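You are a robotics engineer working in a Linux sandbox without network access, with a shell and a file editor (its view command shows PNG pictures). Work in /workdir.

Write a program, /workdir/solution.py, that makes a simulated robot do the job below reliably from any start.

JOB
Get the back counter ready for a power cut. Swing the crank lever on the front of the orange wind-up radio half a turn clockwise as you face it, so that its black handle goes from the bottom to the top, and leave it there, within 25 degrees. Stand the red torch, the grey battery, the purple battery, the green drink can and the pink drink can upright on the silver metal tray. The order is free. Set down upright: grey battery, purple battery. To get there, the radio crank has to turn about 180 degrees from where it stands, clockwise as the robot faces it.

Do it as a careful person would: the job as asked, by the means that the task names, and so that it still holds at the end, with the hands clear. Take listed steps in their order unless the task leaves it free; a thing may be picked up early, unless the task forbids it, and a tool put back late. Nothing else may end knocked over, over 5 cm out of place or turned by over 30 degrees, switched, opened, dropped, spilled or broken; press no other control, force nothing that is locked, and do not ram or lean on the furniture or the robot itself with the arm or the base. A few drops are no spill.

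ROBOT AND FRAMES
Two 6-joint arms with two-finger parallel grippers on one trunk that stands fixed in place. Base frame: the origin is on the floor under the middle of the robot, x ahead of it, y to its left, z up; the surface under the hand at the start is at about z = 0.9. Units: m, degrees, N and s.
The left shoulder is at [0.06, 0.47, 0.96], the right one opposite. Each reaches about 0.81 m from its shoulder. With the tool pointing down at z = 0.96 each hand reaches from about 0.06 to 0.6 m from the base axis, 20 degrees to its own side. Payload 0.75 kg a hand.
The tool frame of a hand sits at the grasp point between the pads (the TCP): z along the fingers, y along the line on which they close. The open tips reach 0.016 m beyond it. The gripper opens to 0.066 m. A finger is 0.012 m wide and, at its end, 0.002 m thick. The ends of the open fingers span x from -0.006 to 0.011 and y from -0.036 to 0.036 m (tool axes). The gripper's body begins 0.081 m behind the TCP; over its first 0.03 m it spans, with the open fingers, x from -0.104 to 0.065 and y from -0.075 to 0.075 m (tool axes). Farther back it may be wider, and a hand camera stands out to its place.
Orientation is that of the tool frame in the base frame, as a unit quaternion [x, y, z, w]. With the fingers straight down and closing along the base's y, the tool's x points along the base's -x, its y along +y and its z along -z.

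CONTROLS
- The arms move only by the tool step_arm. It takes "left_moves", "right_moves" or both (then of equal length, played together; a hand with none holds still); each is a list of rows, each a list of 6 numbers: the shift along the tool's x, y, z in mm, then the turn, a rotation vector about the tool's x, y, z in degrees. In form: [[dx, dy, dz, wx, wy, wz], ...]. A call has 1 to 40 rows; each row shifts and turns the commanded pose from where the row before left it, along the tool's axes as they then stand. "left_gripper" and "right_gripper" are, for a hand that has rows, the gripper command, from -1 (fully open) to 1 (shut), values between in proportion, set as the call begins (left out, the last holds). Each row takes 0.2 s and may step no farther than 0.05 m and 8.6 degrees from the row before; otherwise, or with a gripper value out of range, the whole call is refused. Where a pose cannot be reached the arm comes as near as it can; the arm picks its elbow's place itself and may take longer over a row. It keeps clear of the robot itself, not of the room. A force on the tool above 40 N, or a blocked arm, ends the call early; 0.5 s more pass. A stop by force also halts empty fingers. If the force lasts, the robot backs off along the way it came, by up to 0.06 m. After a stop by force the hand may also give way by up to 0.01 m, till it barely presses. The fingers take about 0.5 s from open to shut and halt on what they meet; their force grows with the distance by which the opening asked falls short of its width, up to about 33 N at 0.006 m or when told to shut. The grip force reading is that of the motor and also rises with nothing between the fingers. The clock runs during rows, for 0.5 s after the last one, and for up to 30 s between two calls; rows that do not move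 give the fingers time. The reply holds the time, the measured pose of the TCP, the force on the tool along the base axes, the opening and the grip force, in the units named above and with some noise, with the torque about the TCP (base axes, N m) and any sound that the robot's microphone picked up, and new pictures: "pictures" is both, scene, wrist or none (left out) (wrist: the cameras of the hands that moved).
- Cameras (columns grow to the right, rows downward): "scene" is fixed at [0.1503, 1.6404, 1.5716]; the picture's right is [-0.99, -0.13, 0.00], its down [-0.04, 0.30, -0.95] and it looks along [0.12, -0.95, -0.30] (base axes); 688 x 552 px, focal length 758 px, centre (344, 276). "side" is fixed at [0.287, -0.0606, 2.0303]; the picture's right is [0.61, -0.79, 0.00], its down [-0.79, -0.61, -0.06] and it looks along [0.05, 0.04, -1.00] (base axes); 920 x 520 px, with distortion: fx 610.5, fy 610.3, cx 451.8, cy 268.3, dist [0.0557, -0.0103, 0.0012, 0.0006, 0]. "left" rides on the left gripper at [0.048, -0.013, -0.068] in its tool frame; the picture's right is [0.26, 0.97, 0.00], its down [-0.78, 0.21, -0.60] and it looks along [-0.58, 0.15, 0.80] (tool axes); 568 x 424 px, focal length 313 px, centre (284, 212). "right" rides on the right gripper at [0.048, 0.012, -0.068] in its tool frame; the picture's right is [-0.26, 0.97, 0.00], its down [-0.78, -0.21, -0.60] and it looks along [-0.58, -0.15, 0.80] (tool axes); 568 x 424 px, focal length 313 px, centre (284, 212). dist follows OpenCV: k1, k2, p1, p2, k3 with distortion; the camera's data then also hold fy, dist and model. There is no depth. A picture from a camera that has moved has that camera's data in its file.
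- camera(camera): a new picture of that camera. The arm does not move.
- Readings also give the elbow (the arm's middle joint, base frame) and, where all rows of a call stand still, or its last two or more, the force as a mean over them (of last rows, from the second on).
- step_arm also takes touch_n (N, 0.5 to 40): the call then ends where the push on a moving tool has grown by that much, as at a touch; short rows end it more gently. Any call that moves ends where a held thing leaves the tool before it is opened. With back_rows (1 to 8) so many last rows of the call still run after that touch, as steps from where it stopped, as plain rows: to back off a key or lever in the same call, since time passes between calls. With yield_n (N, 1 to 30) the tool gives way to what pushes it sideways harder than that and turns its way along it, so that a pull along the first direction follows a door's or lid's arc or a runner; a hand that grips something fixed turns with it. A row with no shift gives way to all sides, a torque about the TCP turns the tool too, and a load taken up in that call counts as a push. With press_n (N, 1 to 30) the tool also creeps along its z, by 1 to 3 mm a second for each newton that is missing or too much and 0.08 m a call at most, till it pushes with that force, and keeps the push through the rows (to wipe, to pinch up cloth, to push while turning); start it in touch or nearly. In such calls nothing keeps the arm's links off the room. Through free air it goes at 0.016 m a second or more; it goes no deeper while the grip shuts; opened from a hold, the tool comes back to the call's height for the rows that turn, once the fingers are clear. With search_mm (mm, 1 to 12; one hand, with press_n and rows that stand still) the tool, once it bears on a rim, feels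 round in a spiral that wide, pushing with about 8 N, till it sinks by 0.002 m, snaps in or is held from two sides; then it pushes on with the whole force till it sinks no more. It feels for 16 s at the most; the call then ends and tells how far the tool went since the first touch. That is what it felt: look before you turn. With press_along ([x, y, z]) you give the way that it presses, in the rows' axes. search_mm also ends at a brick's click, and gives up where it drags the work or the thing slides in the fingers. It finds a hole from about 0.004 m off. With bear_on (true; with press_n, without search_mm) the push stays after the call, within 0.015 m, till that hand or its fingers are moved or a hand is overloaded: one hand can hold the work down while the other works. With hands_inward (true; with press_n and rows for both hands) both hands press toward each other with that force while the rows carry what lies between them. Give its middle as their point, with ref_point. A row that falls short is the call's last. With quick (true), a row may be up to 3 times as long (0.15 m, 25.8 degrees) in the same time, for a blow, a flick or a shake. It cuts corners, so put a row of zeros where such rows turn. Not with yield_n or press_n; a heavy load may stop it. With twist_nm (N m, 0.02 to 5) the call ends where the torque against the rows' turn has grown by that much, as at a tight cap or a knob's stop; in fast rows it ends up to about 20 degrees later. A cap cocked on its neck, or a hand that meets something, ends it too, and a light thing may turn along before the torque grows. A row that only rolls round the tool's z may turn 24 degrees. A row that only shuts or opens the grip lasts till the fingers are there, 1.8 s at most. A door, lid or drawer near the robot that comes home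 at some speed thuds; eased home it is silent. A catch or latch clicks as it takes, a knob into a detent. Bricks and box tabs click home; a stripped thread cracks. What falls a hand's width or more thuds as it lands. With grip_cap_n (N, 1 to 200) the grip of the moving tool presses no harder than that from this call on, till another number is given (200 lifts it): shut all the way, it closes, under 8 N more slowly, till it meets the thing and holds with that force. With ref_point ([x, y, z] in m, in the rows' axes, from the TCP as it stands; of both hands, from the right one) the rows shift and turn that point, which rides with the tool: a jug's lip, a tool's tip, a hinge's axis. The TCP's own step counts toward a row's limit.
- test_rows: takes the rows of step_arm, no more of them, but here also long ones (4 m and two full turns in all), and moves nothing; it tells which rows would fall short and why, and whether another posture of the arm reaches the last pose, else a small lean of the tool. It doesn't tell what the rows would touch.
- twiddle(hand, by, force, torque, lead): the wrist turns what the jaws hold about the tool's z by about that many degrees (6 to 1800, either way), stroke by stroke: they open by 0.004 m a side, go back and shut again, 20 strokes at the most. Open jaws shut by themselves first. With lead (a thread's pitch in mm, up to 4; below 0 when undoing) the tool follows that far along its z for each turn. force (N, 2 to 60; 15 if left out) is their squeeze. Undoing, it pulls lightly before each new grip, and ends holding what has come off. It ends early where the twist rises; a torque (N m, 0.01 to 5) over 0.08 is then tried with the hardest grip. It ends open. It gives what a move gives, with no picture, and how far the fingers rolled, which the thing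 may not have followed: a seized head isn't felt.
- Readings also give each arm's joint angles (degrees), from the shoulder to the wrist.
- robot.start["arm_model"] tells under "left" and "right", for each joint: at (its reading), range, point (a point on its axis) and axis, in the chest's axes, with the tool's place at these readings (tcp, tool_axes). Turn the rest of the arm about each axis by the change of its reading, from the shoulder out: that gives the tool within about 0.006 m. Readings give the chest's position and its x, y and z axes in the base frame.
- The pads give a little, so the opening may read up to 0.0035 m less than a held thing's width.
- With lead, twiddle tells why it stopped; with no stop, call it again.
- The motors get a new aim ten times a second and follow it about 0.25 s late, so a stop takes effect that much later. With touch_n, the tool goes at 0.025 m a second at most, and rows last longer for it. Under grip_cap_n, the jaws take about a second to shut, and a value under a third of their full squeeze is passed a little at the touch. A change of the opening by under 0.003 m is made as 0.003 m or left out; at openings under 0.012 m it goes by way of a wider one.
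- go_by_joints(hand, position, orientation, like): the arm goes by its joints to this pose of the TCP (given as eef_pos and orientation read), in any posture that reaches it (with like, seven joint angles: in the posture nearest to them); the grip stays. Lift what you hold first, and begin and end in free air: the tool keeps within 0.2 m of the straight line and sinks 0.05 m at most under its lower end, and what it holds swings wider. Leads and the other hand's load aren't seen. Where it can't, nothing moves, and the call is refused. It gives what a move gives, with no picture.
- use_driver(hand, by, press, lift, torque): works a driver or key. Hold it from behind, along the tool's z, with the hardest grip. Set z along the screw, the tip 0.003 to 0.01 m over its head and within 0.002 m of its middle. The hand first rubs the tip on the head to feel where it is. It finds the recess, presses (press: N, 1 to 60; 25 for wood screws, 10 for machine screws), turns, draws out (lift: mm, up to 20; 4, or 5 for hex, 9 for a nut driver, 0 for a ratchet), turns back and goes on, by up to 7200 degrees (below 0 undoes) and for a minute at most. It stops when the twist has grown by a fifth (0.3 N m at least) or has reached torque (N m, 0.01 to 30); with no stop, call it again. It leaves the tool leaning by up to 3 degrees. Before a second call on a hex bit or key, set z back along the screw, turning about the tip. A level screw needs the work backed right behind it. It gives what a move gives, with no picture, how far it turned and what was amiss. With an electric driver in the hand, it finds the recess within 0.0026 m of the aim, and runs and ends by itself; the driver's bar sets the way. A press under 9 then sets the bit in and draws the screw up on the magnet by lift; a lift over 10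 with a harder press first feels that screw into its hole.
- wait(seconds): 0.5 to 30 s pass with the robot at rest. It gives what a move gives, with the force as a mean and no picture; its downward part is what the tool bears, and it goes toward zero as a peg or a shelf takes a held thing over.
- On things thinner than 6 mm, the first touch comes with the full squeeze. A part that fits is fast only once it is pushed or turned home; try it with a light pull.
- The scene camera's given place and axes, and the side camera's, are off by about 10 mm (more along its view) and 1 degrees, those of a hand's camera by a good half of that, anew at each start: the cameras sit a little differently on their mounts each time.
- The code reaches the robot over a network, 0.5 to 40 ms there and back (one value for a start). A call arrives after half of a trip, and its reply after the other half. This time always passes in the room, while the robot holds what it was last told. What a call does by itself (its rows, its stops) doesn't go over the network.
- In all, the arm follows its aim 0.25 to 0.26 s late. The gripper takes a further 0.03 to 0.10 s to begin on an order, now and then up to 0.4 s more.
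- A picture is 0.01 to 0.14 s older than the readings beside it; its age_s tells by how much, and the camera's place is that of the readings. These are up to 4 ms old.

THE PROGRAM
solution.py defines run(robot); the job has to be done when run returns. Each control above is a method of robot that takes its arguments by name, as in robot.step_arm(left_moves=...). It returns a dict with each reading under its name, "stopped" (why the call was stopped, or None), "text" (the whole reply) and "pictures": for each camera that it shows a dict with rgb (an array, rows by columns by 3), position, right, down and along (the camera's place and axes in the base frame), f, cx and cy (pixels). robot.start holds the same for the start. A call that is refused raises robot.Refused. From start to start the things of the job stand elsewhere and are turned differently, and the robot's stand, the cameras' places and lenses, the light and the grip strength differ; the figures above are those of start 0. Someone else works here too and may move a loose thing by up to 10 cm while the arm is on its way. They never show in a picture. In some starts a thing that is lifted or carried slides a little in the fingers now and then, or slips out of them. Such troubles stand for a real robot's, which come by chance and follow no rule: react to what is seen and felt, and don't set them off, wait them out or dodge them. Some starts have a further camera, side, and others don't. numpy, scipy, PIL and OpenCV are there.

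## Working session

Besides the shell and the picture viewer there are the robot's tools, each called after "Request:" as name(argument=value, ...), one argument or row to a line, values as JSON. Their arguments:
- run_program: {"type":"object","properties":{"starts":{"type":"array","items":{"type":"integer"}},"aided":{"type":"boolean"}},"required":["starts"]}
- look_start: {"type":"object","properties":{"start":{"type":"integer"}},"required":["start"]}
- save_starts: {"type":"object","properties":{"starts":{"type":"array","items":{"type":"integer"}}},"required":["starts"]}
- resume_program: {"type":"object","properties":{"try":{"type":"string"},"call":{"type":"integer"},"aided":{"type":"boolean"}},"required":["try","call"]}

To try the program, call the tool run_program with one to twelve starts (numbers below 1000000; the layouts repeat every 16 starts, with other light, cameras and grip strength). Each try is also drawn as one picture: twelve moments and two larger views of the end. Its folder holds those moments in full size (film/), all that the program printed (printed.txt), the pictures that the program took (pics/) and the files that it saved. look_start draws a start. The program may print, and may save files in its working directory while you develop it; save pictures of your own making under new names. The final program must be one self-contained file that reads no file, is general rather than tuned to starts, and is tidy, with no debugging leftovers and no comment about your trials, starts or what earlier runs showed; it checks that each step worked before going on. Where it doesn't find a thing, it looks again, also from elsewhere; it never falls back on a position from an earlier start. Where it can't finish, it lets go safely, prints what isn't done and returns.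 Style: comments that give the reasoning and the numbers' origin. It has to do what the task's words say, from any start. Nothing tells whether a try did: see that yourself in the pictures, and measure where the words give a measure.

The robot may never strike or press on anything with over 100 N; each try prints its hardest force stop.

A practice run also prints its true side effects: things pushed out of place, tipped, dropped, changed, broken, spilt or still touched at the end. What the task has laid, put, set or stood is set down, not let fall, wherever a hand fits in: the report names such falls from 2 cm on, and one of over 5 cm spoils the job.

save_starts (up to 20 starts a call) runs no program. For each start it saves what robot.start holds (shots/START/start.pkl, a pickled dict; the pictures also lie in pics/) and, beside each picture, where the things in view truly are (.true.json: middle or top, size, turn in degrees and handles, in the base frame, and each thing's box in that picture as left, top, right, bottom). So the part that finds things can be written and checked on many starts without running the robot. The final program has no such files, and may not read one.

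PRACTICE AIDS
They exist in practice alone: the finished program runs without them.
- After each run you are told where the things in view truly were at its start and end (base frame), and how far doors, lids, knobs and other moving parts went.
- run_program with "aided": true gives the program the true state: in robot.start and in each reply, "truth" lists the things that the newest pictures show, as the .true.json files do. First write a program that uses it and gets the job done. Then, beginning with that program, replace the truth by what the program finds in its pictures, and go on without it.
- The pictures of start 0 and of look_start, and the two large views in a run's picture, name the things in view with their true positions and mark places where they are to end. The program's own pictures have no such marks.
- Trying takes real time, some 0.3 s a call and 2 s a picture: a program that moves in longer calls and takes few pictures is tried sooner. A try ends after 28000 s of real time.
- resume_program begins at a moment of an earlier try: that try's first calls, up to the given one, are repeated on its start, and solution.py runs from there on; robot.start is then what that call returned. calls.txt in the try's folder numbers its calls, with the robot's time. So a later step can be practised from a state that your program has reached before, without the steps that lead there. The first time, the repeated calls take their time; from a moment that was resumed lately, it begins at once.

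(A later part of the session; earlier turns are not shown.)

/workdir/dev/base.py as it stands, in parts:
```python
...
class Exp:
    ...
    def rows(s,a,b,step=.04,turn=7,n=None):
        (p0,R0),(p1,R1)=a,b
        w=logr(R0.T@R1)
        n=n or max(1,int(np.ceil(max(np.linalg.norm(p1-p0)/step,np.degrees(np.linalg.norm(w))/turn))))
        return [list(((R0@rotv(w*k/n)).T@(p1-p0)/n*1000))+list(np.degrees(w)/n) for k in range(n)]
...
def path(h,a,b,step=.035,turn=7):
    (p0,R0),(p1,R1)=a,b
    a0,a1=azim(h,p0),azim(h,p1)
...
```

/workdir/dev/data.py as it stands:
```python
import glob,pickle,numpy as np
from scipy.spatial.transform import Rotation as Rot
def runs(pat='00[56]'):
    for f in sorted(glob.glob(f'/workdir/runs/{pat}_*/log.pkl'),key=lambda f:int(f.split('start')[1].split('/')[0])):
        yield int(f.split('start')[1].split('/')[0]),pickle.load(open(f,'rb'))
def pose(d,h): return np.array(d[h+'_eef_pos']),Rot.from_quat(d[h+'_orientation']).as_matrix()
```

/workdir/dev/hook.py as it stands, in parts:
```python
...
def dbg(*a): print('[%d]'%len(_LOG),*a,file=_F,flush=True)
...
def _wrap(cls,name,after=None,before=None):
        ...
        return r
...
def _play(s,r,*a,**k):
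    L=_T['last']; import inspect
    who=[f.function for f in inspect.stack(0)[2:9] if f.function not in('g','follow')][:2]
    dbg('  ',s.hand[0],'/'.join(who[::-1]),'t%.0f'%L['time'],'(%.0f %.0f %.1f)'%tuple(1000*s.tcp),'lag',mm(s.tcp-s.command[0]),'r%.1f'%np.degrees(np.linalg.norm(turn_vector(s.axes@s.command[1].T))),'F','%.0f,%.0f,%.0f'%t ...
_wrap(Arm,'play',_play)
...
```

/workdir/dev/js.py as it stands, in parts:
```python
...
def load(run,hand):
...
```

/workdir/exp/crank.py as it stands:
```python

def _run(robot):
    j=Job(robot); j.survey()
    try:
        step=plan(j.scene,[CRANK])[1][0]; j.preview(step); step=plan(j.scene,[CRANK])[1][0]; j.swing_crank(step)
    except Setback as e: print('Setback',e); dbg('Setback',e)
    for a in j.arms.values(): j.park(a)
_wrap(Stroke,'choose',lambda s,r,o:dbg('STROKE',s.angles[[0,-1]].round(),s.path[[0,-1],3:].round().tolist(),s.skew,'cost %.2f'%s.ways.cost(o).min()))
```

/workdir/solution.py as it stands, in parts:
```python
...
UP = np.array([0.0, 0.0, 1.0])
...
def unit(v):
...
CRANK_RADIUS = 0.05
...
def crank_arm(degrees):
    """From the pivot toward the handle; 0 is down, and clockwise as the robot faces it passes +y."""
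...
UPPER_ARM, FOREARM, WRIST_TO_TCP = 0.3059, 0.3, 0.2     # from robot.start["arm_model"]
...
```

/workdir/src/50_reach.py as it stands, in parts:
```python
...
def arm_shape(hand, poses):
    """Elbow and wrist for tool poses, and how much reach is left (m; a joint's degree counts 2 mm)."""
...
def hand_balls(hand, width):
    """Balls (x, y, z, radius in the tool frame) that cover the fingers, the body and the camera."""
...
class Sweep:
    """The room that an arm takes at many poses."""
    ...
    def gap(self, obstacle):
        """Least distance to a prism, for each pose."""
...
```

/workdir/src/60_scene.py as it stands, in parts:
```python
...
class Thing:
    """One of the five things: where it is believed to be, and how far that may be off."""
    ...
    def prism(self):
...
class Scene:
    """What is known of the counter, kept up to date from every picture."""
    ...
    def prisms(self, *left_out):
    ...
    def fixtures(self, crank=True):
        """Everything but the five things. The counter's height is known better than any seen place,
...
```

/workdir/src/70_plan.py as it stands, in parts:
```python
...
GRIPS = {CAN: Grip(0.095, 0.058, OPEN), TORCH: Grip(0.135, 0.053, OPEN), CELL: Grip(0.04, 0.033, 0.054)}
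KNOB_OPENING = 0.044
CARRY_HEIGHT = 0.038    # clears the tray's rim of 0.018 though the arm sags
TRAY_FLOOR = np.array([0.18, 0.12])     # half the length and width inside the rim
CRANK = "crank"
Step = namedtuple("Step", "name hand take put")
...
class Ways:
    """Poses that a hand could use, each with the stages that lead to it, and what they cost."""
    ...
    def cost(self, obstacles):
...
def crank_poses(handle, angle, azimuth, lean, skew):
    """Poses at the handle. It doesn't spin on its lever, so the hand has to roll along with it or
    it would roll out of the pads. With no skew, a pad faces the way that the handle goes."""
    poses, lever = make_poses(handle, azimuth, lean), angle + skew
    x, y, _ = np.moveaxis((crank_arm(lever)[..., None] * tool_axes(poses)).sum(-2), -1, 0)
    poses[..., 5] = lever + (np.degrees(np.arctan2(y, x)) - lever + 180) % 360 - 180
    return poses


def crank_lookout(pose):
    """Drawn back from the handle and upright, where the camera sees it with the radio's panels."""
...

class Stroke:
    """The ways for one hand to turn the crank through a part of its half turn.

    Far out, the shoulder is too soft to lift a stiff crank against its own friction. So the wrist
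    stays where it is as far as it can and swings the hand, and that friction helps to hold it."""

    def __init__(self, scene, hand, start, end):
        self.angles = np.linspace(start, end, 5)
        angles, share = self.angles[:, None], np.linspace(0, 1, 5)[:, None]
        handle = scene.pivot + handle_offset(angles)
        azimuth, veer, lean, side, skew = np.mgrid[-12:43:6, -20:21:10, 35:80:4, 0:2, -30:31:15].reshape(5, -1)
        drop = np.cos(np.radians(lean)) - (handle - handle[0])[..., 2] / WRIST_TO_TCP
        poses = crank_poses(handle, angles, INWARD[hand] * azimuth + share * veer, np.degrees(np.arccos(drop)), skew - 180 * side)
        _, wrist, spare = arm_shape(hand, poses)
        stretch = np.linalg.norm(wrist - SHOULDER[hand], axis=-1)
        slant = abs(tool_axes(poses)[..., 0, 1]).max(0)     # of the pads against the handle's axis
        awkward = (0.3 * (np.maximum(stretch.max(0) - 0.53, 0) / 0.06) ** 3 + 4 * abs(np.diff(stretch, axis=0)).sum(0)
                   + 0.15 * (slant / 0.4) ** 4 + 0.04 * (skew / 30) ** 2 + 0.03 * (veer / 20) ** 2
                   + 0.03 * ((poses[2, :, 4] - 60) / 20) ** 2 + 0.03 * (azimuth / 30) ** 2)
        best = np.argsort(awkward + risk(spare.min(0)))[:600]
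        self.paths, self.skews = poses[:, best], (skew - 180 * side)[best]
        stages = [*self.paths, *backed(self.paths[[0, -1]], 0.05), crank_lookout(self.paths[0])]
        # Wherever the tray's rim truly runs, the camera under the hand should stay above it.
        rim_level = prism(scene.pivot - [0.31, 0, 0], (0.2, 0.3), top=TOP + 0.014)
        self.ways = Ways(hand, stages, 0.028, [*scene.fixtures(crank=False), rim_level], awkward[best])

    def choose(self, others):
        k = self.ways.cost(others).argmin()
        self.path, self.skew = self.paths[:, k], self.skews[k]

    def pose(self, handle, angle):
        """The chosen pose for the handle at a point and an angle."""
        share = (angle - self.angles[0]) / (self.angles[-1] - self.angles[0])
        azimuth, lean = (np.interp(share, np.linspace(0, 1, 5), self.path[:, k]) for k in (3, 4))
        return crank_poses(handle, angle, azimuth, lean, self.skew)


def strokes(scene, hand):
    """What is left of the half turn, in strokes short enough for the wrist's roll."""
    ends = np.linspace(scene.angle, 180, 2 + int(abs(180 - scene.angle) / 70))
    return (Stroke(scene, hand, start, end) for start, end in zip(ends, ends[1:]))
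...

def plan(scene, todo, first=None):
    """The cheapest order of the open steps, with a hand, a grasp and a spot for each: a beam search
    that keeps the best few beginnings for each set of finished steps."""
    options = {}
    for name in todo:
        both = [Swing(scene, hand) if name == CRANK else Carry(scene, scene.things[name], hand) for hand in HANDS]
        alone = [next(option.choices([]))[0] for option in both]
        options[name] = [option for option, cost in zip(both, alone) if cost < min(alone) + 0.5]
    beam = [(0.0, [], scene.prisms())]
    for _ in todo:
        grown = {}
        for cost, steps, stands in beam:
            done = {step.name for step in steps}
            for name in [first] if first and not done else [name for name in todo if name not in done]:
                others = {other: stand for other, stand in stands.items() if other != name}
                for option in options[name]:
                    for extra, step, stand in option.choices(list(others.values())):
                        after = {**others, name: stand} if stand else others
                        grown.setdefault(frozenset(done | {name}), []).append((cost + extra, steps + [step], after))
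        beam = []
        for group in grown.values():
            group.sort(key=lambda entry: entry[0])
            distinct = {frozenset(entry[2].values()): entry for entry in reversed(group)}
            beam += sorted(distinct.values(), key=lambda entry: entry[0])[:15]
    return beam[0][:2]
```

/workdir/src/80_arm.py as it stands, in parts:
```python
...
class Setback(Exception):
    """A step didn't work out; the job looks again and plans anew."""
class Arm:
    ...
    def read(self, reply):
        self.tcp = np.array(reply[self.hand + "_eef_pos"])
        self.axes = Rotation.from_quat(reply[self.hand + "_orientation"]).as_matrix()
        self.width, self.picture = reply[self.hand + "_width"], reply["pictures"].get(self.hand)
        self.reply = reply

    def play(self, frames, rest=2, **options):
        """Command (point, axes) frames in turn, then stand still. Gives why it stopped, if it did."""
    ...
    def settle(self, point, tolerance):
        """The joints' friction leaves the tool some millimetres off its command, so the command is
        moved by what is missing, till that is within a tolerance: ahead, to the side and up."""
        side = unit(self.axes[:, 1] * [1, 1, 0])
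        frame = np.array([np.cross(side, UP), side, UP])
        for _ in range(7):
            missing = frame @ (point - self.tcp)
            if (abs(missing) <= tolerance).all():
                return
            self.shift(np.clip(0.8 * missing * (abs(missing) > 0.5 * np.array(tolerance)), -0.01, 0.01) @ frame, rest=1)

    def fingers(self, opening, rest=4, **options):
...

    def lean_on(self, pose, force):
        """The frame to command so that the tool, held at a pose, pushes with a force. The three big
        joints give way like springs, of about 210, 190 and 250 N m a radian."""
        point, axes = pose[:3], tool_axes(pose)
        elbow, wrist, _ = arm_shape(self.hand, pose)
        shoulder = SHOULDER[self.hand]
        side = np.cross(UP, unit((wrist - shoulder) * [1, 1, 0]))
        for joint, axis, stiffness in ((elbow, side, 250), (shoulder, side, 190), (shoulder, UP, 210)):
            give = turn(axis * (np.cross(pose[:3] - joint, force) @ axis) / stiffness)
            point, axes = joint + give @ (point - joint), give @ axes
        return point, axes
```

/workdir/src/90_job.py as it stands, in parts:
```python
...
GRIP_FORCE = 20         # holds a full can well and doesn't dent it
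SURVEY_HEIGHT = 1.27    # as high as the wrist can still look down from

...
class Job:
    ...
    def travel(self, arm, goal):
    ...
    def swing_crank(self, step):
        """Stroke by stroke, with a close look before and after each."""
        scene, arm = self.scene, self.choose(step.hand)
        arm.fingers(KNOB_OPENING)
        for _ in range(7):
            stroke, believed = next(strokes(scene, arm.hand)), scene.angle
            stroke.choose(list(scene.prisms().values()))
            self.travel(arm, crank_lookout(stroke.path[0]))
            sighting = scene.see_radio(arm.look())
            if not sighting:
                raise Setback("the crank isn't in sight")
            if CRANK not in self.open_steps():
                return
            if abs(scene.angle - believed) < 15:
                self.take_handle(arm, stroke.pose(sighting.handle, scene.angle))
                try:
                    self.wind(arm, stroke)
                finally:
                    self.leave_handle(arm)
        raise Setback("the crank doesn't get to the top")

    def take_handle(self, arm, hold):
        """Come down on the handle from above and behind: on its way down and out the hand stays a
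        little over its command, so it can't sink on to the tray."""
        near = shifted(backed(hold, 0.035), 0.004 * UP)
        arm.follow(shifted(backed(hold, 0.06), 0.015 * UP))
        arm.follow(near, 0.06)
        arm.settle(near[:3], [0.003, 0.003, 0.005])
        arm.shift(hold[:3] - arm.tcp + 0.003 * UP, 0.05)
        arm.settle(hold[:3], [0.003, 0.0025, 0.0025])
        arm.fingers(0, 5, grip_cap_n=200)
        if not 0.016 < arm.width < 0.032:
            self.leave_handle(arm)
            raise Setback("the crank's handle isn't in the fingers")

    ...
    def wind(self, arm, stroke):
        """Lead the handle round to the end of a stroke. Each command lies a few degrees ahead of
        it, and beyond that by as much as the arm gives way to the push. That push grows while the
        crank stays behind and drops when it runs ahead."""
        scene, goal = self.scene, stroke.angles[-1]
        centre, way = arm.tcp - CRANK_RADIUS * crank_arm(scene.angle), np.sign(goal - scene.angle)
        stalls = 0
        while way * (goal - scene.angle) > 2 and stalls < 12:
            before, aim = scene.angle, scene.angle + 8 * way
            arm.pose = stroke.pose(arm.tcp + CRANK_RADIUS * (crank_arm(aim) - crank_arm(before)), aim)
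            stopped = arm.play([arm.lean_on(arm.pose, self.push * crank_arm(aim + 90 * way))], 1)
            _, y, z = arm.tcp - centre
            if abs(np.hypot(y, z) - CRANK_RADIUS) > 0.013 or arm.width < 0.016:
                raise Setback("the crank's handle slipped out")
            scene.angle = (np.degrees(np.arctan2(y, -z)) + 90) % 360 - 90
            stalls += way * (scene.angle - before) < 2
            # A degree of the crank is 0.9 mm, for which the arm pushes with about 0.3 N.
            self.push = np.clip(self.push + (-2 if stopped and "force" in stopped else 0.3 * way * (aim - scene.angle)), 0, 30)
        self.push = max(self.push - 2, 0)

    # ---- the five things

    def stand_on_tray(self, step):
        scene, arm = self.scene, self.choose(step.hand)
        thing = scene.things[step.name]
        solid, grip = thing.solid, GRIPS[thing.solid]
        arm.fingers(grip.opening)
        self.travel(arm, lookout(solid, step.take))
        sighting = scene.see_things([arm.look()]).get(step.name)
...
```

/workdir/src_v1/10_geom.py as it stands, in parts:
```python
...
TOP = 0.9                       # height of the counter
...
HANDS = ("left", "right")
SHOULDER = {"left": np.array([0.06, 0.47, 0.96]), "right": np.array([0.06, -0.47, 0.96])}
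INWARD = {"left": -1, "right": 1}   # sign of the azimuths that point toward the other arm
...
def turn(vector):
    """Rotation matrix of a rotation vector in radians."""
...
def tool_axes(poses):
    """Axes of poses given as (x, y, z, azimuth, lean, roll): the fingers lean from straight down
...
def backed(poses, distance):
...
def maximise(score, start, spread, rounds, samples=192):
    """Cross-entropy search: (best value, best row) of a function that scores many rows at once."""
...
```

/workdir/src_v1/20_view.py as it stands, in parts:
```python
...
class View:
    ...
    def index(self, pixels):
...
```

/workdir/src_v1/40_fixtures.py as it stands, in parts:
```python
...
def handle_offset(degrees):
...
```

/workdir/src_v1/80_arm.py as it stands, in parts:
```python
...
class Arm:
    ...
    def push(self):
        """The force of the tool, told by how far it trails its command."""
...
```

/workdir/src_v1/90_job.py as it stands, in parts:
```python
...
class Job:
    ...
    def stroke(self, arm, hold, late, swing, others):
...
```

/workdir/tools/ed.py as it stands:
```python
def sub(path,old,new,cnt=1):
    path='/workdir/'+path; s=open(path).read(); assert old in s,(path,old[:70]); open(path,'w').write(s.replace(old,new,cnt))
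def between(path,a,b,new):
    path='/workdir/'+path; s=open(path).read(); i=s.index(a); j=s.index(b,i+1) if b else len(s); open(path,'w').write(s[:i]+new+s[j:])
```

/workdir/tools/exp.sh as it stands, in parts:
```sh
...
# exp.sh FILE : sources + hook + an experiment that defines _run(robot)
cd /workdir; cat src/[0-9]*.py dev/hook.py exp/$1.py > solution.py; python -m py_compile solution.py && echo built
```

```bash
cd /workdir; export OMP_NUM_THREADS=1 OPENBLAS_NUM_THREADS=1; cp -r src src_v2; PYTHONPATH=tools python - <<'E'
from ed import *
import re
p='src/70_plan.py'
s=open(p).read()
a=s.index('class Stroke:'); b=s.index('def plan(')
new='''class Stroke:
    """How one hand turns the crank through a part of its half turn.

    Far out, the shoulder's friction alone reads as 30 N, close to the force that stops the arm. So
    the shoulder stays where it is as far as it can, and the wrist swings the hand."""

    def __init__(self, scene, hand, start, end):
        self.hand, self.angles = hand, np.linspace(start, end, 5)
        self.handles = scene.pivot + handle_offset(self.angles[:, None])
        # Wherever the tray's rim truly runs, the camera under the hand should stay above it.
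        self.fixed = [*scene.fixtures(crank=False), prism(scene.pivot - [0.31, 0, 0], (0.2, 0.3), top=TOP + 0.014)]
        things = list(scene.prisms().values())
        seeds = [[INWARD[hand] * azimuth, 60, skew] * 2 for azimuth in (5, 30) for skew in (0, -180)]
        _, self.row = max((maximise(lambda rows: -self.ways(rows).cost(things), seed, [10, 7, 15] * 2, 12, 64)
                           for seed in seeds), key=lambda result: result[0])

    def poses(self, rows, handle, angle):
        """Poses for rows that hold azimuth, lean and skew at the stroke's start and at its end."""
        share = np.clip((angle - self.angles[0]) / (self.angles[-1] - self.angles[0]), -0.3, 1.2)
        return crank_poses(handle, angle, *(rows[..., k] + share * (rows[..., k + 3] - rows[..., k]) for k in range(3)))

    def pose(self, handle, angle):
        return self.poses(self.row, handle, angle)

    def ways(self, rows):
        poses = self.poses(rows, self.handles, self.angles[:, None])
        axes, (elbow, wrist, _) = tool_axes(poses), arm_shape(self.hand, poses)
        stretch = np.linalg.norm(wrist - SHOULDER[self.hand], axis=-1).max(0)
        shoulder, lift = (abs(np.diff(joint[..., 2], axis=0)).sum(0) for joint in (elbow, wrist))
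        slant = abs(axes[..., 0, 1]).max(0)     # of the pads against the handle's axis
        twist = abs((axes[1:, ..., 2] * axes[:-1, ..., 0]).sum(-1)).sum(0)      # of the pads on the handle
        skews = (rows[:, [2, 5]] + 90) % 180 - 90
        awkward = (0.5 * (stretch / 0.58) ** 60 + 8 * shoulder + lift + 0.1 * (slant / 0.35) ** 4 + 0.1 * twist ** 2
                   + 0.025 * ((skews / 30) ** 2).sum(1) + 0.04 * ((rows[:, 5] - rows[:, 2]) / 15) ** 2)
        stages = [*poses, *backed(poses[[0, -1]], 0.05), crank_lookout(poses[0])]
        return Ways(self.hand, stages, 0.028, self.fixed, awkward)


def strokes(scene, hand):
    """What is left of the half turn, in strokes short enough for the handle to stay in the pads."""
    ends = np.linspace(scene.angle, 180, 2 + int(abs(180 - scene.angle) / 52))
    return (Stroke(scene, hand, start, end) for start, end in zip(ends, ends[1:]))


class Swing:
    """What it costs one hand to turn the crank to the top."""

    def __init__(self, scene, hand):
        self.hand, self.ways = hand, [stroke.ways(stroke.row[None]) for stroke in strokes(scene, hand)]

    def choices(self, others):
        yield sum(ways.cost(others)[0] for ways in self.ways), Step(CRANK, self.hand, None, None), None


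'''
open(p,'w').write(s[:a]+new+s[b:])
E
cat > dev/p2.py <<'E'
from lib import *
import time
L=pickle.load(open('/workdir/dev/layouts.pkl','rb'))
def mkscene(l):
    sc=Scene(); sc.tray=l['tray']; sc.pivot=l['pivot']+[.005,0,0]
    sc.boxes={'basket':np.r_[sc.pivot[:2]+[-.1,-.64],0],'cash box':np.r_[sc.pivot[:2]+[-.01,.78],0]}
    sc.things={n:Thing(n,p,.015) for n,p in l['things'].items()}; return sc
if __name__=='__main__':
  for s in [int(x) for x in sys.argv[1:]] or sorted(L):
    l=L[s]; sc=mkscene(l); t0=time.time(); oth=list(sc.prisms().values())
    sw=[list(strokes(sc,h)) for h in HANDS]; cs=[sum(st.ways(st.row[None]).cost(oth)[0] for st in x) for x in sw]; w=sw[int(np.argmin(cs))]; hand=w[0].hand
    print(s,sc.pivot[:2],hand,np.round(cs,2),'%.1fs'%(time.time()-t0))
    for st in w:
        P=st.poses(st.row[None],st.handles,st.angles[:,None])[:,0]; S=Sweep(hand,P,hand_balls(hand,KNOB_OPENING)); el,wr,sp=arm_shape(hand,P); ln=np.linalg.norm(wr-SHOULDER[hand],axis=-1)
        F=sc.fixtures(False); r=st.row
        print('    c %.2f az %3d>%3d lean %d>%d skew %4d>%4d len %.3f>%.3f sh %2d lift %3d spare %2d slant %.2f gap rim %3d fix %3d things %3d'%(st.ways(r[None]).cost(oth)[0],r[0],r[3],r[1],r[4],r[2],r[5],ln[0],ln[-1],1000*abs(np.diff(el[:,2])).sum(),1000*(wr[-1,2]-wr[0,2]),1000*sp.min(),abs(tool_axes(P)[:,0,1]).max(),1000*min(S.gap(x).min() for x in F[-4:]),1000*min(S.gap(x).min() for x in F[:-4]),1000*min(S.gap(x).min() for x in oth)))
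E
python dev/p2.py 11 13 9 7 2 12
```

```text
11 [ 0.74 -0.06] right [132.04   5.32] 1.5s
    c 2.40 az  26> 28 lean 55>66 skew   12> -11 len 0.582>0.582 sh  8 lift -18 spare 13 slant 0.30 gap rim   0 fix  22 things  67
    c 1.47 az  29> 45 lean 65>74 skew  -19> -15 len 0.583>0.583 sh  2 lift   5 spare 11 slant 0.28 gap rim  12 fix  33 things  53
    c 0.87 az  27> 15 lean 76>87 skew -182>-185 len 0.580>0.579 sh  0 lift  -2 spare 14 slant 0.26 gap rim  32 fix  37 things  94
    c 0.58 az  23>  8 lean 81>83 skew -203>-213 len 0.574>0.573 sh  5 lift   6 spare 17 slant 0.30 gap rim  65 fix  43 things 100
13 [0.74 0.09] left [   2.68 7285.8 ] 1.5s
    c 1.80 az -21> -4 lean 53>53 skew   -1> -21 len 0.572>0.572 sh  7 lift  15 spare 19 slant 0.35 gap rim   5 fix  27 things  98
    c 0.61 az -10>  2 lean 55>68 skew  -35> -44 len 0.561>0.554 sh 10 lift  -6 spare 25 slant 0.31 gap rim  17 fix  38 things 105
    c 0.16 az -10>-11 lean 67>77 skew -149>-153 len 0.533>0.532 sh  5 lift   3 spare 34 slant 0.25 gap rim  39 fix  46 things 108
    c 0.11 az  -4>-14 lean 74>79 skew -189>-190 len 0.547>0.548 sh  5 lift  -2 spare 33 slant 0.22 gap rim  69 fix  46 things 127
9 [0.69 0.04] left [ 2.1  23.17] 1.5s
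    c 1.26 az -30> -9 lean 52>52 skew  -20> -36 len 0.561>0.561 sh  8 lift  14 spare 25 slant 0.27 gap rim  -2 fix  19 things  82
    c 0.58 az  -5>  5 lean 54>71 skew  -28> -24 len 0.561>0.555 sh 12 lift -16 spare 25 slant 0.32 gap rim  15 fix  36 things 100
    c 0.16 az -15>-15 lean 68>73 skew   27>  20 len 0.517>0.524 sh  5 lift  16 spare 37 slant 0.24 gap rim  34 fix  45 things 104
    c 0.10 az  -2>-14 lean 74>77 skew -186>-189 len 0.547>0.547 sh  5 lift   2 spare 33 slant 0.21 gap rim  58 fix  46 things 119
7 [0.74 0.14] left [     1.65 133999.24] 1.5s
    c 1.00 az -16>  3 lean 49>52 skew   -1> -17 len 0.560>0.560 sh  6 lift   5 spare 26 slant 0.28 gap rim   4 fix  26 things 148
    c 0.43 az   1> 14 lean 52>66 skew  -30> -31 len 0.555>0.555 sh 10 lift  -6 spare 29 slant 0.24 gap rim  14 fix  36 things 142
    c 0.17 az   0>  1 lean 72>79 skew   -5>  -3 len 0.515>0.522 sh  4 lift   9 spare 49 slant 0.31 gap rim  36 fix  44 things 137
    c 0.06 az   2> -5 lean 78>79 skew -174>-174 len 0.527>0.534 sh  4 lift   9 spare 42 slant 0.17 gap rim  77 fix  47 things 148
2 [ 0.74 -0.16] right [20456.39     0.62] 1.6s
    c 0.24 az  16> 31 lean 47>54 skew    8>  -1 len 0.554>0.553 sh  0 lift  -3 spare 29 slant 0.15 gap rim  34 fix  21 things  87
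    c 0.18 az  19> 10 lean 56>68 skew  -21> -26 len 0.551>0.549 sh  0 lift  -3 spare 31 slant 0.26 gap rim  32 fix  33 things 116
    c 0.14 az  12>  2 lean 69>80 skew -209>-205 len 0.544>0.543 sh  0 lift  -2 spare 35 slant 0.25 gap rim  35 fix  41 things 151
    c 0.05 az   4> -6 lean 81>84 skew -173>-173 len 0.539>0.540 sh  1 lift   1 spare 38 slant 0.16 gap rim  55 fix  47 things 134
12 [0.69 0.14] left [   0.62 8662.92] 1.6s
    c 0.22 az  -6> 10 lean 43>46 skew  -14> -21 len 0.543>0.545 sh  3 lift   7 spare 35 slant 0.20 gap rim  33 fix  21 things 100
    c 0.20 az  13> 20 lean 54>71 skew  -12> -15 len 0.535>0.526 sh  7 lift -15 spare 41 slant 0.25 gap rim  37 fix  30 things 108
    c 0.14 az  12> 10 lean 71>82 skew  -18> -18 len 0.505>0.505 sh  5 lift  -2 spare 52 slant 0.26 gap rim  52 fix  42 things 114
    c 0.06 az  -1> -9 lean 69>72 skew    7>   4 len 0.494>0.499 sh  3 lift   3 spare 44 slant 0.21 gap rim  84 fix  45 things 122
```

```bash
cd /workdir; export OMP_NUM_THREADS=1 OPENBLAS_NUM_THREADS=1; PYTHONPATH=tools python - <<'E'
from ed import *
sub('src/70_plan.py','''    poses[..., 5] = lever + (np.degrees(np.arctan2(y, x)) - lever + 180) % 360 - 180
    return poses''','''    poses[..., 5] = lever + (np.degrees(np.arctan2(y, x)) - lever + 180) % 360 - 180
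    return backed(poses, KNOB_HOLD)''')
sub('src/70_plan.py','''KNOB_OPENING = 0.044
''','''KNOB_OPENING = 0.044
KNOB_HOLD = 0.004       # the handle is held this far beyond the TCP, which spares that much reach
''')
s=open('src/80_arm.py').read()
a=s.index('    def lean_on(')
s=s[:a]+'''    def push(self, pose, force, **options):
        """Make for a pose against a force. The three big joints give way like springs, of about
        210, 190 and 250 N m a radian, so the command lies beyond the pose by that much."""
        elbow, wrist, _ = arm_shape(self.hand, pose)
        shoulder, axes = SHOULDER[self.hand], tool_axes(pose)
        # Along its own length a stretched arm is stiff, some 20 N a millimetre. The command moves
        # that way only so far that the force read along it stays under 25 N.
        line, length = unit(wrist - shoulder), np.linalg.norm(wrist - shoulder)
        step = length - np.linalg.norm(self.command[0] - WRIST_TO_TCP * self.command[1][:, 2] - shoulder) + self.give
        soft = (UPPER_ARM ** 2 - length ** 2 / 4) / 210
        cut = (np.clip(step, *soft * (line @ self.force + np.array([-25, 25]))) - step) * line
        point, side = pose[:3] + cut, np.cross(UP, unit(line * [1, 1, 0]))
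        for joint, axis, stiffness in ((elbow, side, 250), (shoulder, side, 190), (shoulder, UP, 210)):
            give = turn(axis * (np.cross(pose[:3] - joint, force) @ axis) / stiffness)
            point, axes = joint + give @ (point - joint), give @ axes
        self.pose, stopped = pose, self.play([(point, axes)], 1, **options)
        if not stopped:
            self.give = np.linalg.norm(point - WRIST_TO_TCP * axes[:, 2] - shoulder) - length - cut @ line
        return stopped
'''
s=s.replace('''        self.reply = reply
''','''        self.force, self.reply = np.array(reply[self.hand + "_ft_force"]), reply
        self.give = 0.0     # how much longer the commanded arm is for the sake of a push
''')
open('src/80_arm.py','w').write(s)
s=open('src/90_job.py').read()
a=s.index('        scene, goal = self.scene, stroke.angles[-1]'); b=s.index('    # ---- the five things')
s=s[:a]+'''        scene, goal = self.scene, stroke.angles[-1]
        handle = arm.tcp + KNOB_HOLD * arm.axes[:, 2]
        centre, way = handle - CRANK_RADIUS * crank_arm(scene.angle), np.sign(goal - scene.angle)
        stalls = 0
        while way * (goal - scene.angle) > 2 and stalls < 14:
            before, aim = scene.angle, scene.angle + 8 * way
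            arm.push(stroke.pose(handle + CRANK_RADIUS * (crank_arm(aim) - crank_arm(before)), aim),
                     self.push * crank_arm(aim + 90 * way), grip_cap_n=max(KNOB_FORCE, 4 + self.push / 2))
            handle = arm.tcp + KNOB_HOLD * arm.axes[:, 2]
            _, y, z = handle - centre
            if abs(np.hypot(y, z) - CRANK_RADIUS) > 0.013 or arm.width < 0.016:
                raise Setback("the crank's handle slipped out")
            scene.angle = (np.degrees(np.arctan2(y, -z)) + 90) % 360 - 90
            stalls += way * (scene.angle - before) < 2
            # A degree of the crank is 0.9 mm, for which the arm pushes with about 0.3 N.
            self.push = np.clip(self.push + 0.3 * way * (aim - scene.angle), 0, 30)
        self.push = max(self.push - 2, 0)

'''+s[b:]
s=s.replace('arm.fingers(0, 5, grip_cap_n=200)','arm.fingers(0, 7, grip_cap_n=KNOB_FORCE)')
s=s.replace('''SURVEY_HEIGHT = 1.27''','''KNOB_FORCE = 9          # the pads have to twist on the crank's handle; a hard grip triples the effort
SURVEY_HEIGHT = 1.27''')
s=s.replace('''            stroke.choose(list(scene.prisms().values()))
            self.travel(arm, crank_lookout(stroke.path[0]))''','''            self.travel(arm, crank_lookout(stroke.pose(stroke.handles[0, 0], believed)))''')
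s=s.replace('for _ in range(7):\n            stroke','for _ in range(9):\n            stroke')
open('src/90_job.py','w').write(s)
s=open('exp/crank.py').read()
s=s[:s.index("_wrap(Stroke")]+"""_wrap(Job,'wind',None,lambda s,arm,st:dbg('STROKE',st.angles[[0,-1]].round(),st.row.round(),'cost %.2f'%st.ways(st.row[None]).cost([])[0]))
"""
open('exp/crank.py','w').write(s)
s=open('dev/hook.py').read()
s=s.replace("if f.function not in('g','follow')","if f.function not in('g','follow','push')").replace("s.pose[3:].round()] if","s.pose[3:].round(),'q',np.round(L[s.hand+'_joint angles'])[[1,3]]] if")
open('dev/hook.py','w').write(s)
E
python dev/p2.py 11; tools/exp.sh crank; python -c "import ast;ast.parse(open('solution.py').read())"
```

```text
11 [ 0.74 -0.06] right [86.48  4.27] 1.7s
    c 1.90 az  23> 28 lean 55>65 skew   11>  -8 len 0.580>0.580 sh  7 lift -14 spare 14 slant 0.27 gap rim   2 fix  24 things  74
    c 1.22 az  29> 45 lean 64>73 skew  -17> -10 len 0.581>0.581 sh  3 lift   7 spare 13 slant 0.25 gap rim  13 fix  35 things  55
    c 0.69 az  27> 15 lean 76>87 skew -182>-184 len 0.577>0.577 sh  0 lift  -1 spare 15 slant 0.26 gap rim  34 fix  38 things  97
    c 0.46 az  21>  6 lean 81>85 skew -206>-214 len 0.572>0.572 sh  3 lift   1 spare 19 slant 0.26 gap rim  63 fix  48 things 105
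built
```

Request:
run_program(
  starts=[11,13],
  aided=true,
)

```text
start 11: the program ran to its end; ended at 225 s after 103 calls; force stops 16, the hardest at 44 N; side effects: none; picture: runs/016_start11/film.png
truly, at the start (base frame, m): radio crank middle [0.707, -0.06, 0.961], turned to 0.0 degrees (shut 0.0, open 360.0); torch battery middle [0.504, -0.425, 0.93], turned -14.0 degrees; baking tray middle [0.481, -0.014, 0.909], turned 8.0 degrees; torch middle [0.474, -0.337, 0.975], turned -178.0 degrees; torch battery middle [0.547, -0.265, 0.93], turned -126.0 degrees; drink can middle [0.361, 0.348, 0.967], turned 121.0 degrees; drink can middle [0.393, 0.243, 0.967], turned 161.0 degrees; pod key middle [0.615, 0.265, 0.904], turned -72.0 degrees; pod key middle [0.616, 0.321, 0.904], turned -78.0 degrees; wind-up radio power switch middle [0.72, 0.05, 1.035], turned to 0.0 degrees (shut 0.0, open 90.0)
truly, at the end (base frame, m): radio crank middle [0.707, -0.056, 1.008], turned to 170.1 degrees (shut 0.0, open 360.0); torch battery middle [0.504, -0.425, 0.93], turned -14.0 degrees; baking tray middle [0.481, -0.014, 0.909], turned 8.0 degrees; torch middle [0.474, -0.337, 0.975], turned -178.0 degrees; torch battery middle [0.547, -0.265, 0.93], turned -126.0 degrees; drink can middle [0.361, 0.348, 0.967], turned 121.0 degrees; drink can middle [0.393, 0.243, 0.967], turned 161.0 degrees
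truly, parts that move: radio crank turns from 0 (shut) to 360 (open) degrees: 0 at the start, 0 to 170.1 on the way, 170.1 at the end; wind-up radio power switch turns from 0 (shut) to 90 (open) degrees: 0 at the start, 0 to 0 on the way, 0 at the end
calls 104 time 224.9 cpu 28

start 13: the program ran to its end; ended at 214 s after 91 calls; force stops 0; side effects: none; picture: runs/016_start13/film.png
truly, at the start (base frame, m): radio crank middle [0.707, 0.09, 0.961], turned to 0.0 degrees (shut 0.0, open 360.0); torch battery middle [0.55, -0.272, 0.93], turned -109.0 degrees; baking tray middle [0.486, 0.162, 0.909], turned 19.0 degrees; torch middle [0.511, -0.193, 0.975], turned -20.0 degrees; torch battery middle [0.59, -0.151, 0.93], turned -27.0 degrees; drink can middle [0.358, 0.552, 0.967], turned 108.0 degrees; drink can middle [0.414, 0.413, 0.967], turned -176.0 degrees; wind-up radio power switch middle [0.72, 0.2, 1.035], turned to 0.0 degrees (shut 0.0, open 90.0)
truly, at the end (base frame, m): radio crank middle [0.707, 0.087, 1.008], turned to 186.2 degrees (shut 0.0, open 360.0); torch battery middle [0.55, -0.272, 0.93], turned -109.0 degrees; baking tray middle [0.486, 0.162, 0.909], turned 19.0 degrees; torch middle [0.511, -0.193, 0.975], turned -20.0 degrees; torch battery middle [0.59, -0.151, 0.93], turned -27.0 degrees; drink can middle [0.358, 0.552, 0.967], turned 108.0 degrees; drink can middle [0.414, 0.413, 0.967], turned -176.0 degrees
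truly, parts that move: radio crank turns from 0 (shut) to 360 (open) degrees: 0 at the start, -0.2 to 186.2 on the way, 186.2 at the end; wind-up radio power switch turns from 0 (shut) to 90 (open) degrees: 0 at the start, 0 to 0 on the way, 0 at the end
calls 92 time 213.7 cpu 30
```

```bash
cd /workdir; for r in 016_start11 016_start13; do grep -E "STROKE|wind|radio|Setback|take_handle/fingers" runs/$r/trace.txt | sed 's/swing_crank.//' | cut -c1-150; done
```

```text
[17] radio ('0.52 -4', '(738.6 -63.6 985.0)') 0.0 (-3.2 2.2 0.1)
[20] radio ('0.58 -2', '(742.1 -64.3 985.0)') 0.0 (4.3 -5.7 -0.9)
[25]    r take_handle/fingers t84 (677 -68 937.3) lag (1.1 1.1 3.6) r0.7 F -22,-17,0 w23.5 g8
[25] STROKE [-4. 42.] [ 22.  54.  10.  32.  63. -10.] cost 1.69
[26]    r wind t85 (680 -67 937.2) lag (7.0 -8.8 -1.2) r1.0 F 6,0,4 w22.6 g6 ang -2 push 2 [22. 55.  9.] q [55. 42.]
[27]    r wind t86 (681 -66 937.1) lag (8.1 -12.0 -2.6) r1.5 F -5,-9,3 w22.0 g8 ang -1 push 4 [24. 56. 14.] q [55. 42.]
[28]    r wind t87 (681 -66 936.7) lag (10.2 -16.4 -4.7) r1.8 F -27,-28,-2 w21.8 g7 ang -0 push 6 [24. 56. 15.] q [55. 42.]
[29]    r wind t88 (682 -66 936.7) lag (13.3 -20.4 -6.1) r2.3 F -15,-19,-0 w21.6 g7 ang -0 push 9 [24. 56. 15.] q [55. 42.]
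[30]    r wind t89 (682 -65 936.7) lag (0.0 0.0 0.0) r0.0 F -4,-1,0 w21.5 g9 ang 0 push 11 [24. 57. 15.] q [55. 41.]
[31]    r wind t90 (682 -65 936.7) lag (0.0 0.0 0.0) r0.0 F 8,6,2 w21.5 g9 ang 1 push 13 [24. 57. 15.] q [56. 40.]
[32]    r wind t91 (682 -64 937.0) lag (18.4 -34.6 -12.3) r3.8 F -24,-31,-7 w21.5 g12 ang 1 push 16 [25. 57. 16.] q [56. 41.]
[33]    r wind t92 (682 -65 936.7) lag (0.0 0.0 0.0) r0.0 F 11,8,1 w21.3 g12 ang 1 push 18 [25. 57. 16.] q [56. 40.]
[34]    r wind t93 (682 -63 936.3) lag (0.0 0.0 0.0) r0.0 F 19,14,3 w21.3 g12 ang 1 push 20 [25. 57. 16.] q [56. 40.]
[35]    r wind t95 (682 -61 936.5) lag (0.0 0.0 0.0) r0.0 F 9,6,1 w21.1 g15 ang 3 push 22 [25. 57. 16.] q [56. 40.]
[36]    r wind t96 (682 -58 937.5) lag (27.5 -47.5 -26.3) r5.6 F 9,-11,-7 w21.2 g15 ang 6 push 24 [25. 57. 17.] q [56. 40.]
[37]    r wind t97 (682 -58 937.9) lag (29.3 -51.1 -33.2) r6.4 F 8,-14,-10 w21.1 g15 ang 8 push 25 [26. 58. 19.] q [56. 40.]
[38]    r wind t98 (682 -57 938.3) lag (31.9 -54.6 -37.9) r6.8 F -10,-30,-14 w21.1 g18 ang 10 push 27 [26. 58. 20.] q [56. 40.]
[39]    r wind t99 (682 -57 937.8) lag (0.0 0.0 0.0) r0.0 F 6,5,-0 w20.9 g18 ang 10 push 29 [26. 58. 21.] q [56. 40.]
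[40]    r wind t100 (682 -55 938.1) lag (0.0 0.0 0.0) r0.0 F 13,10,1 w21.1 g18 ang 10 push 30 [27. 58. 21.] q [56. 40.]
[41]    r wind t101 (682 -53 938.6) lag (0.0 0.0 0.0) r0.0 F 23,18,3 w21.1 g18 ang 13 push 30 [27. 58. 21.] q [57. 39.]
[42]    r wind t102 (682 -50 939.8) lag (0.0 0.0 0.0) r0.0 F 12,8,-1 w20.9 g18 ang 15 push 30 [27. 59. 23.] q [57. 38.]
[43]    r wind t104 (682 -48 940.2) lag (0.0 0.0 0.0) r0.0 F 5,5,-2 w20.8 g18 ang 18 push 30 [28. 59. 24.] q [57. 39.]
[44]    r wind t105 (682 -44 943.9) lag (0.0 0.0 0.0) r0.0 F 30,23,4 w21.5 g20 ang 21 push 30 [28. 60. 26.] q [57. 39.]
[45]    r wind t107 (682 -40 947.7) lag (0.0 0.0 0.0) r0.0 F 21,17,0 w21.5 g20 ang 27 push 30 [29. 60. 28.] q [57. 38.]
[46]    r wind t108 (682 -39 947.3) lag (0.0 0.0 0.0) r0.0 F 11,8,0 w21.5 g20 ang 34 push 30 [30. 61. 32.] q [57. 39.]
[47]    r wind t109 (682 -40 947.3) lag (0.0 0.0 0.0) r0.0 F 17,12,2 w21.3 g20 ang 34 push 30 [31. 63. 35.] q [57. 39.]
[48]    r wind t110 (682 -31 960.7) lag (0.0 0.0 0.0) r0.0 F 23,20,5 w22.2 g19 ang 34 push 30 [31. 63. 35.] q [57. 37.]
[53] radio ('0.50 52', '(742.0 -65.6 985.0)') 52.7 (3.3 -4.9 -0.4)
[59]    r take_handle/fingers t134 (677 -30 958.3) lag (0.5 -4.2 6.5) r0.4 F -23,-20,0 w23.7 g7
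[59] STROKE [53. 96.] [ 34.  64. -22.  27.  73. -28.] cost 1.25
[60]    r wind t136 (678 -24 978.8) lag (17.3 -19.7 -71.2) r7.3 F 1,-7,-20 w22.7 g15 ang 52 push 25 [34. 64. 32.] q [55. 39.]
[61]    r wind t136 (680 -24 982.0) lag (0.0 0.0 0.0) r0.0 F 0,1,1 w22.2 g14 ang 77 push 19 [33. 66. 40.] q [55. 39.]
[62]    r wind t138 (686 -26 1002.4) lag (6.6 -3.4 -69.4) r6.9 F -9,-12,-18 w20.9 g13 ang 81 push 21 [29. 71. 64.] q [55. 38.]
[67] radio ('0.58 110', '(739.7 -68.0 985.0)') 109.1 (0.1 -6.0 0.8)
[72]    r take_handle/fingers t166 (670 -19 1004.9) lag (-2.5 1.1 9.1) r1.0 F -11,-7,5 w24.1 g9
[72] STROKE [108. 144.] [  24.   79. -184.   14.   87. -183.] cost 0.50
[73]    r wind t167 (671 -22 1009.3) lag (-5.6 12.7 -47.1) r4.4 F -11,-5,-11 w24.4 g9 ang 110 push 13 [ 24.  80. -69.] q [52. 48.]
[74]    r wind t168 (672 -24 1016.0) lag (-6.9 15.6 -43.8) r4.1 F 7,11,-13 w24.1 g9 ang 116 push 14 [ 21.  82. -62.] q [52. 48.]
[75]    r wind t170 (673 -29 1022.5) lag (-8.9 17.5 -38.1) r4.1 F -15,-7,-9 w23.7 g9 ang 124 push 14 [ 19.  83. -57.] q [52. 48.]
[76]    r wind t171 (674 -36 1030.0) lag (-10.1 18.4 -29.2) r3.6 F -14,-6,-7 w23.1 g10 ang 134 push 13 [ 17.  85. -49.] q [52. 48.]
[81] radio ('0.65 144', '(738.0 -67.6 985.0)') 142.1 (-1.9 -7.1 1.7)
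[89]    r take_handle/fingers t199 (670 -38 1027.4) lag (-0.5 -0.8 14.8) r1.3 F -6,-5,5 w24.3 g9
[89] STROKE [145. 180.] [  21.   81. -213.   10.   85. -211.] cost 0.31
[90]    r wind t200 (670 -41 1026.2) lag (-10.2 18.9 -24.0) r3.5 F 8,11,-8 w25.0 g11 ang 144 push 10 [ 22.  80. -65.] q [48. 53.]
[91]    r wind t201 (670 -43 1026.6) lag (-12.7 23.5 -23.3) r3.6 F 15,20,-9 w24.8 g10 ang 146 push 12 [ 19.  81. -58.] q [48. 53.]
[92]    r wind t202 (670 -43 1026.8) lag (-14.6 27.7 -25.1) r4.1 F 20,26,-10 w24.8 g10 ang 148 push 14 [ 18.  82. -56.] q [48. 54.]
[93]    r wind t203 (670 -45 1026.6) lag (-17.1 30.9 -28.2) r4.4 F 8,16,-10 w24.8 g10 ang 149 push 16 [ 18.  82. -54.] q [48. 54.]
[94]    r wind t204 (671 -46 1026.8) lag (-18.8 35.3 -29.3) r5.0 F 17,26,-10 w24.7 g12 ang 150 push 18 [ 18.  82. -53.] q [48. 54.]
[95]    r wind t205 (671 -47 1027.1) lag (-20.9 38.1 -30.8) r5.0 F 5,18,-9 w24.6 g11 ang 151 push 20 [ 17.  82. -52.] q [48. 54.]
[96]    r wind t206 (672 -50 1028.2) lag (-21.7 40.9 -28.8) r5.4 F 10,24,-9 w24.1 g14 ang 153 push 22 [ 17.  82. -51.] q [48. 54.]
[97]    r wind t207 (673 -56 1029.2) lag (-23.1 42.1 -23.5) r5.3 F 10,23,-9 w23.9 g14 ang 158 push 23 [ 16.  83. -49.] q [48. 54.]
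[98]    r wind t208 (676 -66 1030.3) lag (-22.6 38.9 -12.4) r4.3 F -1,15,-3 w22.7 g15 ang 165 push 23 [ 15.  83. -45.] q [48. 55.]
[103] radio ('0.60 170', '(739.1 -67.2 985.0)') 170.1 (-0.4 -7.2 0.1)
[18] radio ('0.56 3', '(746.2 90.4 985.0)') 0.0 (0.7 -1.2 2.0)
[21] radio ('0.67 -1', '(744.8 96.4 985.0)') 0.0 (6.0 5.2 0.4)
[26]    l take_handle/fingers t88 (678 96 937.3) lag (-0.9 -1.0 -1.9) r0.6 F -21,15,1 w23.5 g8
[26] STROKE [ 3. 47.] [-23.  54. -10.  -4.  56. -24.] cost 1.35
[27]    l wind t90 (678 97 936.5) lag (-2.3 -10.2 -1.6) r1.3 F 24,-20,5 w23.8 g8 ang -1 push 2 [-24.  54. -11.] q [50. 52.]
[28]    l wind t90 (678 97 936.4) lag (-5.0 -14.2 -1.7) r1.5 F 16,-17,3 w23.6 g8 ang -0 push 4 [-21.  55.  -5.] q [50. 52.]
[29]    l wind t91 (678 97 936.3) lag (-7.4 -18.7 -2.3) r1.7 F 14,-17,4 w23.6 g8 ang -0 push 7 [-21.  55.  -5.] q [50. 52.]
[30]    l wind t92 (678 97 936.2) lag (-9.5 -23.1 -2.9) r2.2 F 20,-24,5 w23.6 g8 ang -0 push 9 [-21.  55.  -5.] q [50. 52.]
[31]    l wind t93 (678 97 936.1) lag (-12.3 -27.3 -3.6) r2.6 F 18,-24,5 w23.6 g8 ang -0 push 11 [-21.  55.  -5.] q [50. 52.]
[32]    l wind t94 (678 97 936.0) lag (-14.8 -31.4 -4.4) r3.0 F -4,-10,1 w23.5 g11 ang -0 push 14 [-21.  55.  -4.] q [50. 52.]
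[33]    l wind t95 (679 97 936.1) lag (-15.8 -36.2 -4.9) r3.2 F 14,-24,3 w23.5 g11 ang 0 push 16 [-21.  55.  -4.] q [50. 52.]
[34]    l wind t96 (680 101 934.3) lag (-17.8 -37.6 -7.7) r3.2 F 12,-23,4 w22.8 g12 ang 0 push 18 [-21.  55.  -4.] q [50. 52.]
[35]    l wind t97 (681 105 933.7) lag (-18.8 -37.6 -11.5) r3.4 F -3,-13,1 w21.8 g12 ang 4 push 20 [-21.  55.  -4.] q [50. 52.]
[36]    l wind t98 (683 111 934.2) lag (-18.6 -37.7 -17.6) r3.4 F 7,-19,-1 w21.6 g13 ang 9 push 21 [-19.  55.  -1.] q [50. 52.]
[37]    l wind t99 (684 117 936.2) lag (-19.4 -36.3 -24.6) r3.6 F -16,-4,-0 w21.0 g14 ang 15 push 21 [-17.  55.   3.] q [49. 52.]
[38]    l wind t101 (686 123 939.3) lag (-18.7 -34.3 -33.1) r4.1 F -12,-4,-8 w20.6 g15 ang 22 push 22 [-15.  55.   7.] q [49. 52.]
[39]    l wind t102 (686 129 942.6) lag (-17.9 -32.1 -42.1) r4.8 F -18,0,-10 w20.6 g14 ang 29 push 22 [-12.  55.  13.] q [49. 51.]
[40]    l wind t103 (686 134 947.6) lag (-15.8 -29.6 -48.4) r5.0 F -13,-2,-14 w20.3 g12 ang 36 push 22 [-8. 56. 19.] q [49. 50.]
[41]    l wind t104 (686 138 952.4) lag (-11.7 -27.4 -55.8) r5.0 F -0,-11,-16 w20.2 g14 ang 44 push 22 [-6. 56. 24.] q [49. 50.]
[46] radio ('0.66 57', '(742.0 97.4 985.0)') 57.8 (3.2 8.1 0.1)
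[52]    l take_handle/fingers t127 (673 140 959.9) lag (-0.7 -1.8 1.4) r0.5 F -19,16,1 w24.2 g8
[52] STROKE [50. 94.] [-2. 63. -7.  6. 73. -7.] cost 0.40
[53]    l wind t128 (674 142 963.7) lag (-8.8 -15.8 -61.5) r5.9 F -14,3,-17 w24.0 g14 ang 57 push 21 [-0. 65. 53.] q [46. 60.]
[54]    l wind t129 (675 143 968.6) lag (-6.7 -13.5 -65.8) r5.9 F -9,1,-18 w23.8 g13 ang 62 push 22 [ 1. 66. 61.] q [46. 60.]
[55]    l wind t131 (676 144 978.1) lag (-3.8 -9.7 -65.7) r6.1 F -10,4,-20 w23.5 g13 ang 68 push 22 [ 2. 68. 65.] q [46. 59.]
[56]    l wind t132 (676 144 989.1) lag (0.8 -3.8 -62.9) r5.9 F -3,3,-18 w23.2 g12 ang 80 push 21 [ 3. 69. 71.] q [45. 59.]
[61] radio ('0.67 96', '(741.9 97.7 985.0)') 96.1 (2.7 7.4 0.3)
[65]    l take_handle/fingers t158 (673 149 991.5) lag (-0.5 -0.3 -2.7) r0.6 F -10,5,3 w23.0 g8
[65] STROKE [ 93. 137.] [-10.  71.  17. -10.  78.  13.] cost 0.13
[66]    l wind t160 (676 147 1000.0) lag (6.0 6.7 -55.5) r5.1 F -0,1,-14 w22.1 g12 ang 96 push 18 [-10.  72. 109.] q [38. 71.]
[67]    l wind t161 (676 143 1008.6) lag (7.5 10.4 -50.2) r4.8 F -5,7,-12 w21.7 g11 ang 106 push 17 [-10.  73. 117.] q [38. 70.]
[68]    l wind t162 (676 138 1016.2) lag (9.8 14.3 -42.8) r4.3 F -5,9,-10 w21.5 g11 ang 117 push 16 [-10.  74. 127.] q [38. 69.]
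[69]    l wind t163 (675 132 1023.0) lag (11.2 17.1 -34.4) r3.7 F -4,14,-10 w21.6 g11 ang 127 push 15 [-10.  76. 138.] q [38. 69.]
[75] radio ('0.69 139', '(741.6 96.1 985.0)') 139.8 (1.8 6.8 -0.2)
[80]    l take_handle/fingers t191 (674 130 1022.2) lag (0.5 0.9 -1.7) r0.7 F -12,6,3 w22.0 g8
[80] STROKE [138. 180.] [  -1.   79. -181.  -10.   82. -182.] cost 0.08
[81]    l wind t193 (674 126 1025.3) lag (10.9 19.2 -23.4) r3.3 F -1,7,-4 w21.8 g8 ang 139 push 12 [ -2.  79. -43.] q [42. 62.]
[82]    l wind t195 (674 120 1028.4) lag (12.4 21.3 -19.2) r3.2 F -12,15,-6 w21.7 g8 ang 146 push 13 [ -3.  79. -35.] q [42. 62.]
[83]    l wind t196 (673 114 1031.9) lag (12.5 21.5 -13.4) r3.0 F -14,18,-2 w21.7 g9 ang 153 push 13 [ -5.  80. -28.] q [42. 62.]
[84]    l wind t197 (673 107 1033.2) lag (13.3 22.8 -7.7) r3.2 F -21,24,-1 w22.1 g10 ang 162 push 13 [ -6.  80. -21.] q [42. 62.]
[85]    l wind t198 (673 100 1034.0) lag (14.4 22.5 -1.1) r3.0 F -2,12,1 w22.6 g11 ang 169 push 13 [ -8.  81. -12.] q [43. 62.]
[86]    l wind t199 (672 96 1033.3) lag (14.1 25.2 4.5) r3.5 F -12,19,4 w23.0 g13 ang 177 push 13 [-10.  81.  -5.] q [43. 62.]
[91] radio ('0.69 185', '(739.9 98.0 985.0)') 186.2 (0.1 7.1 -0.0)
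```

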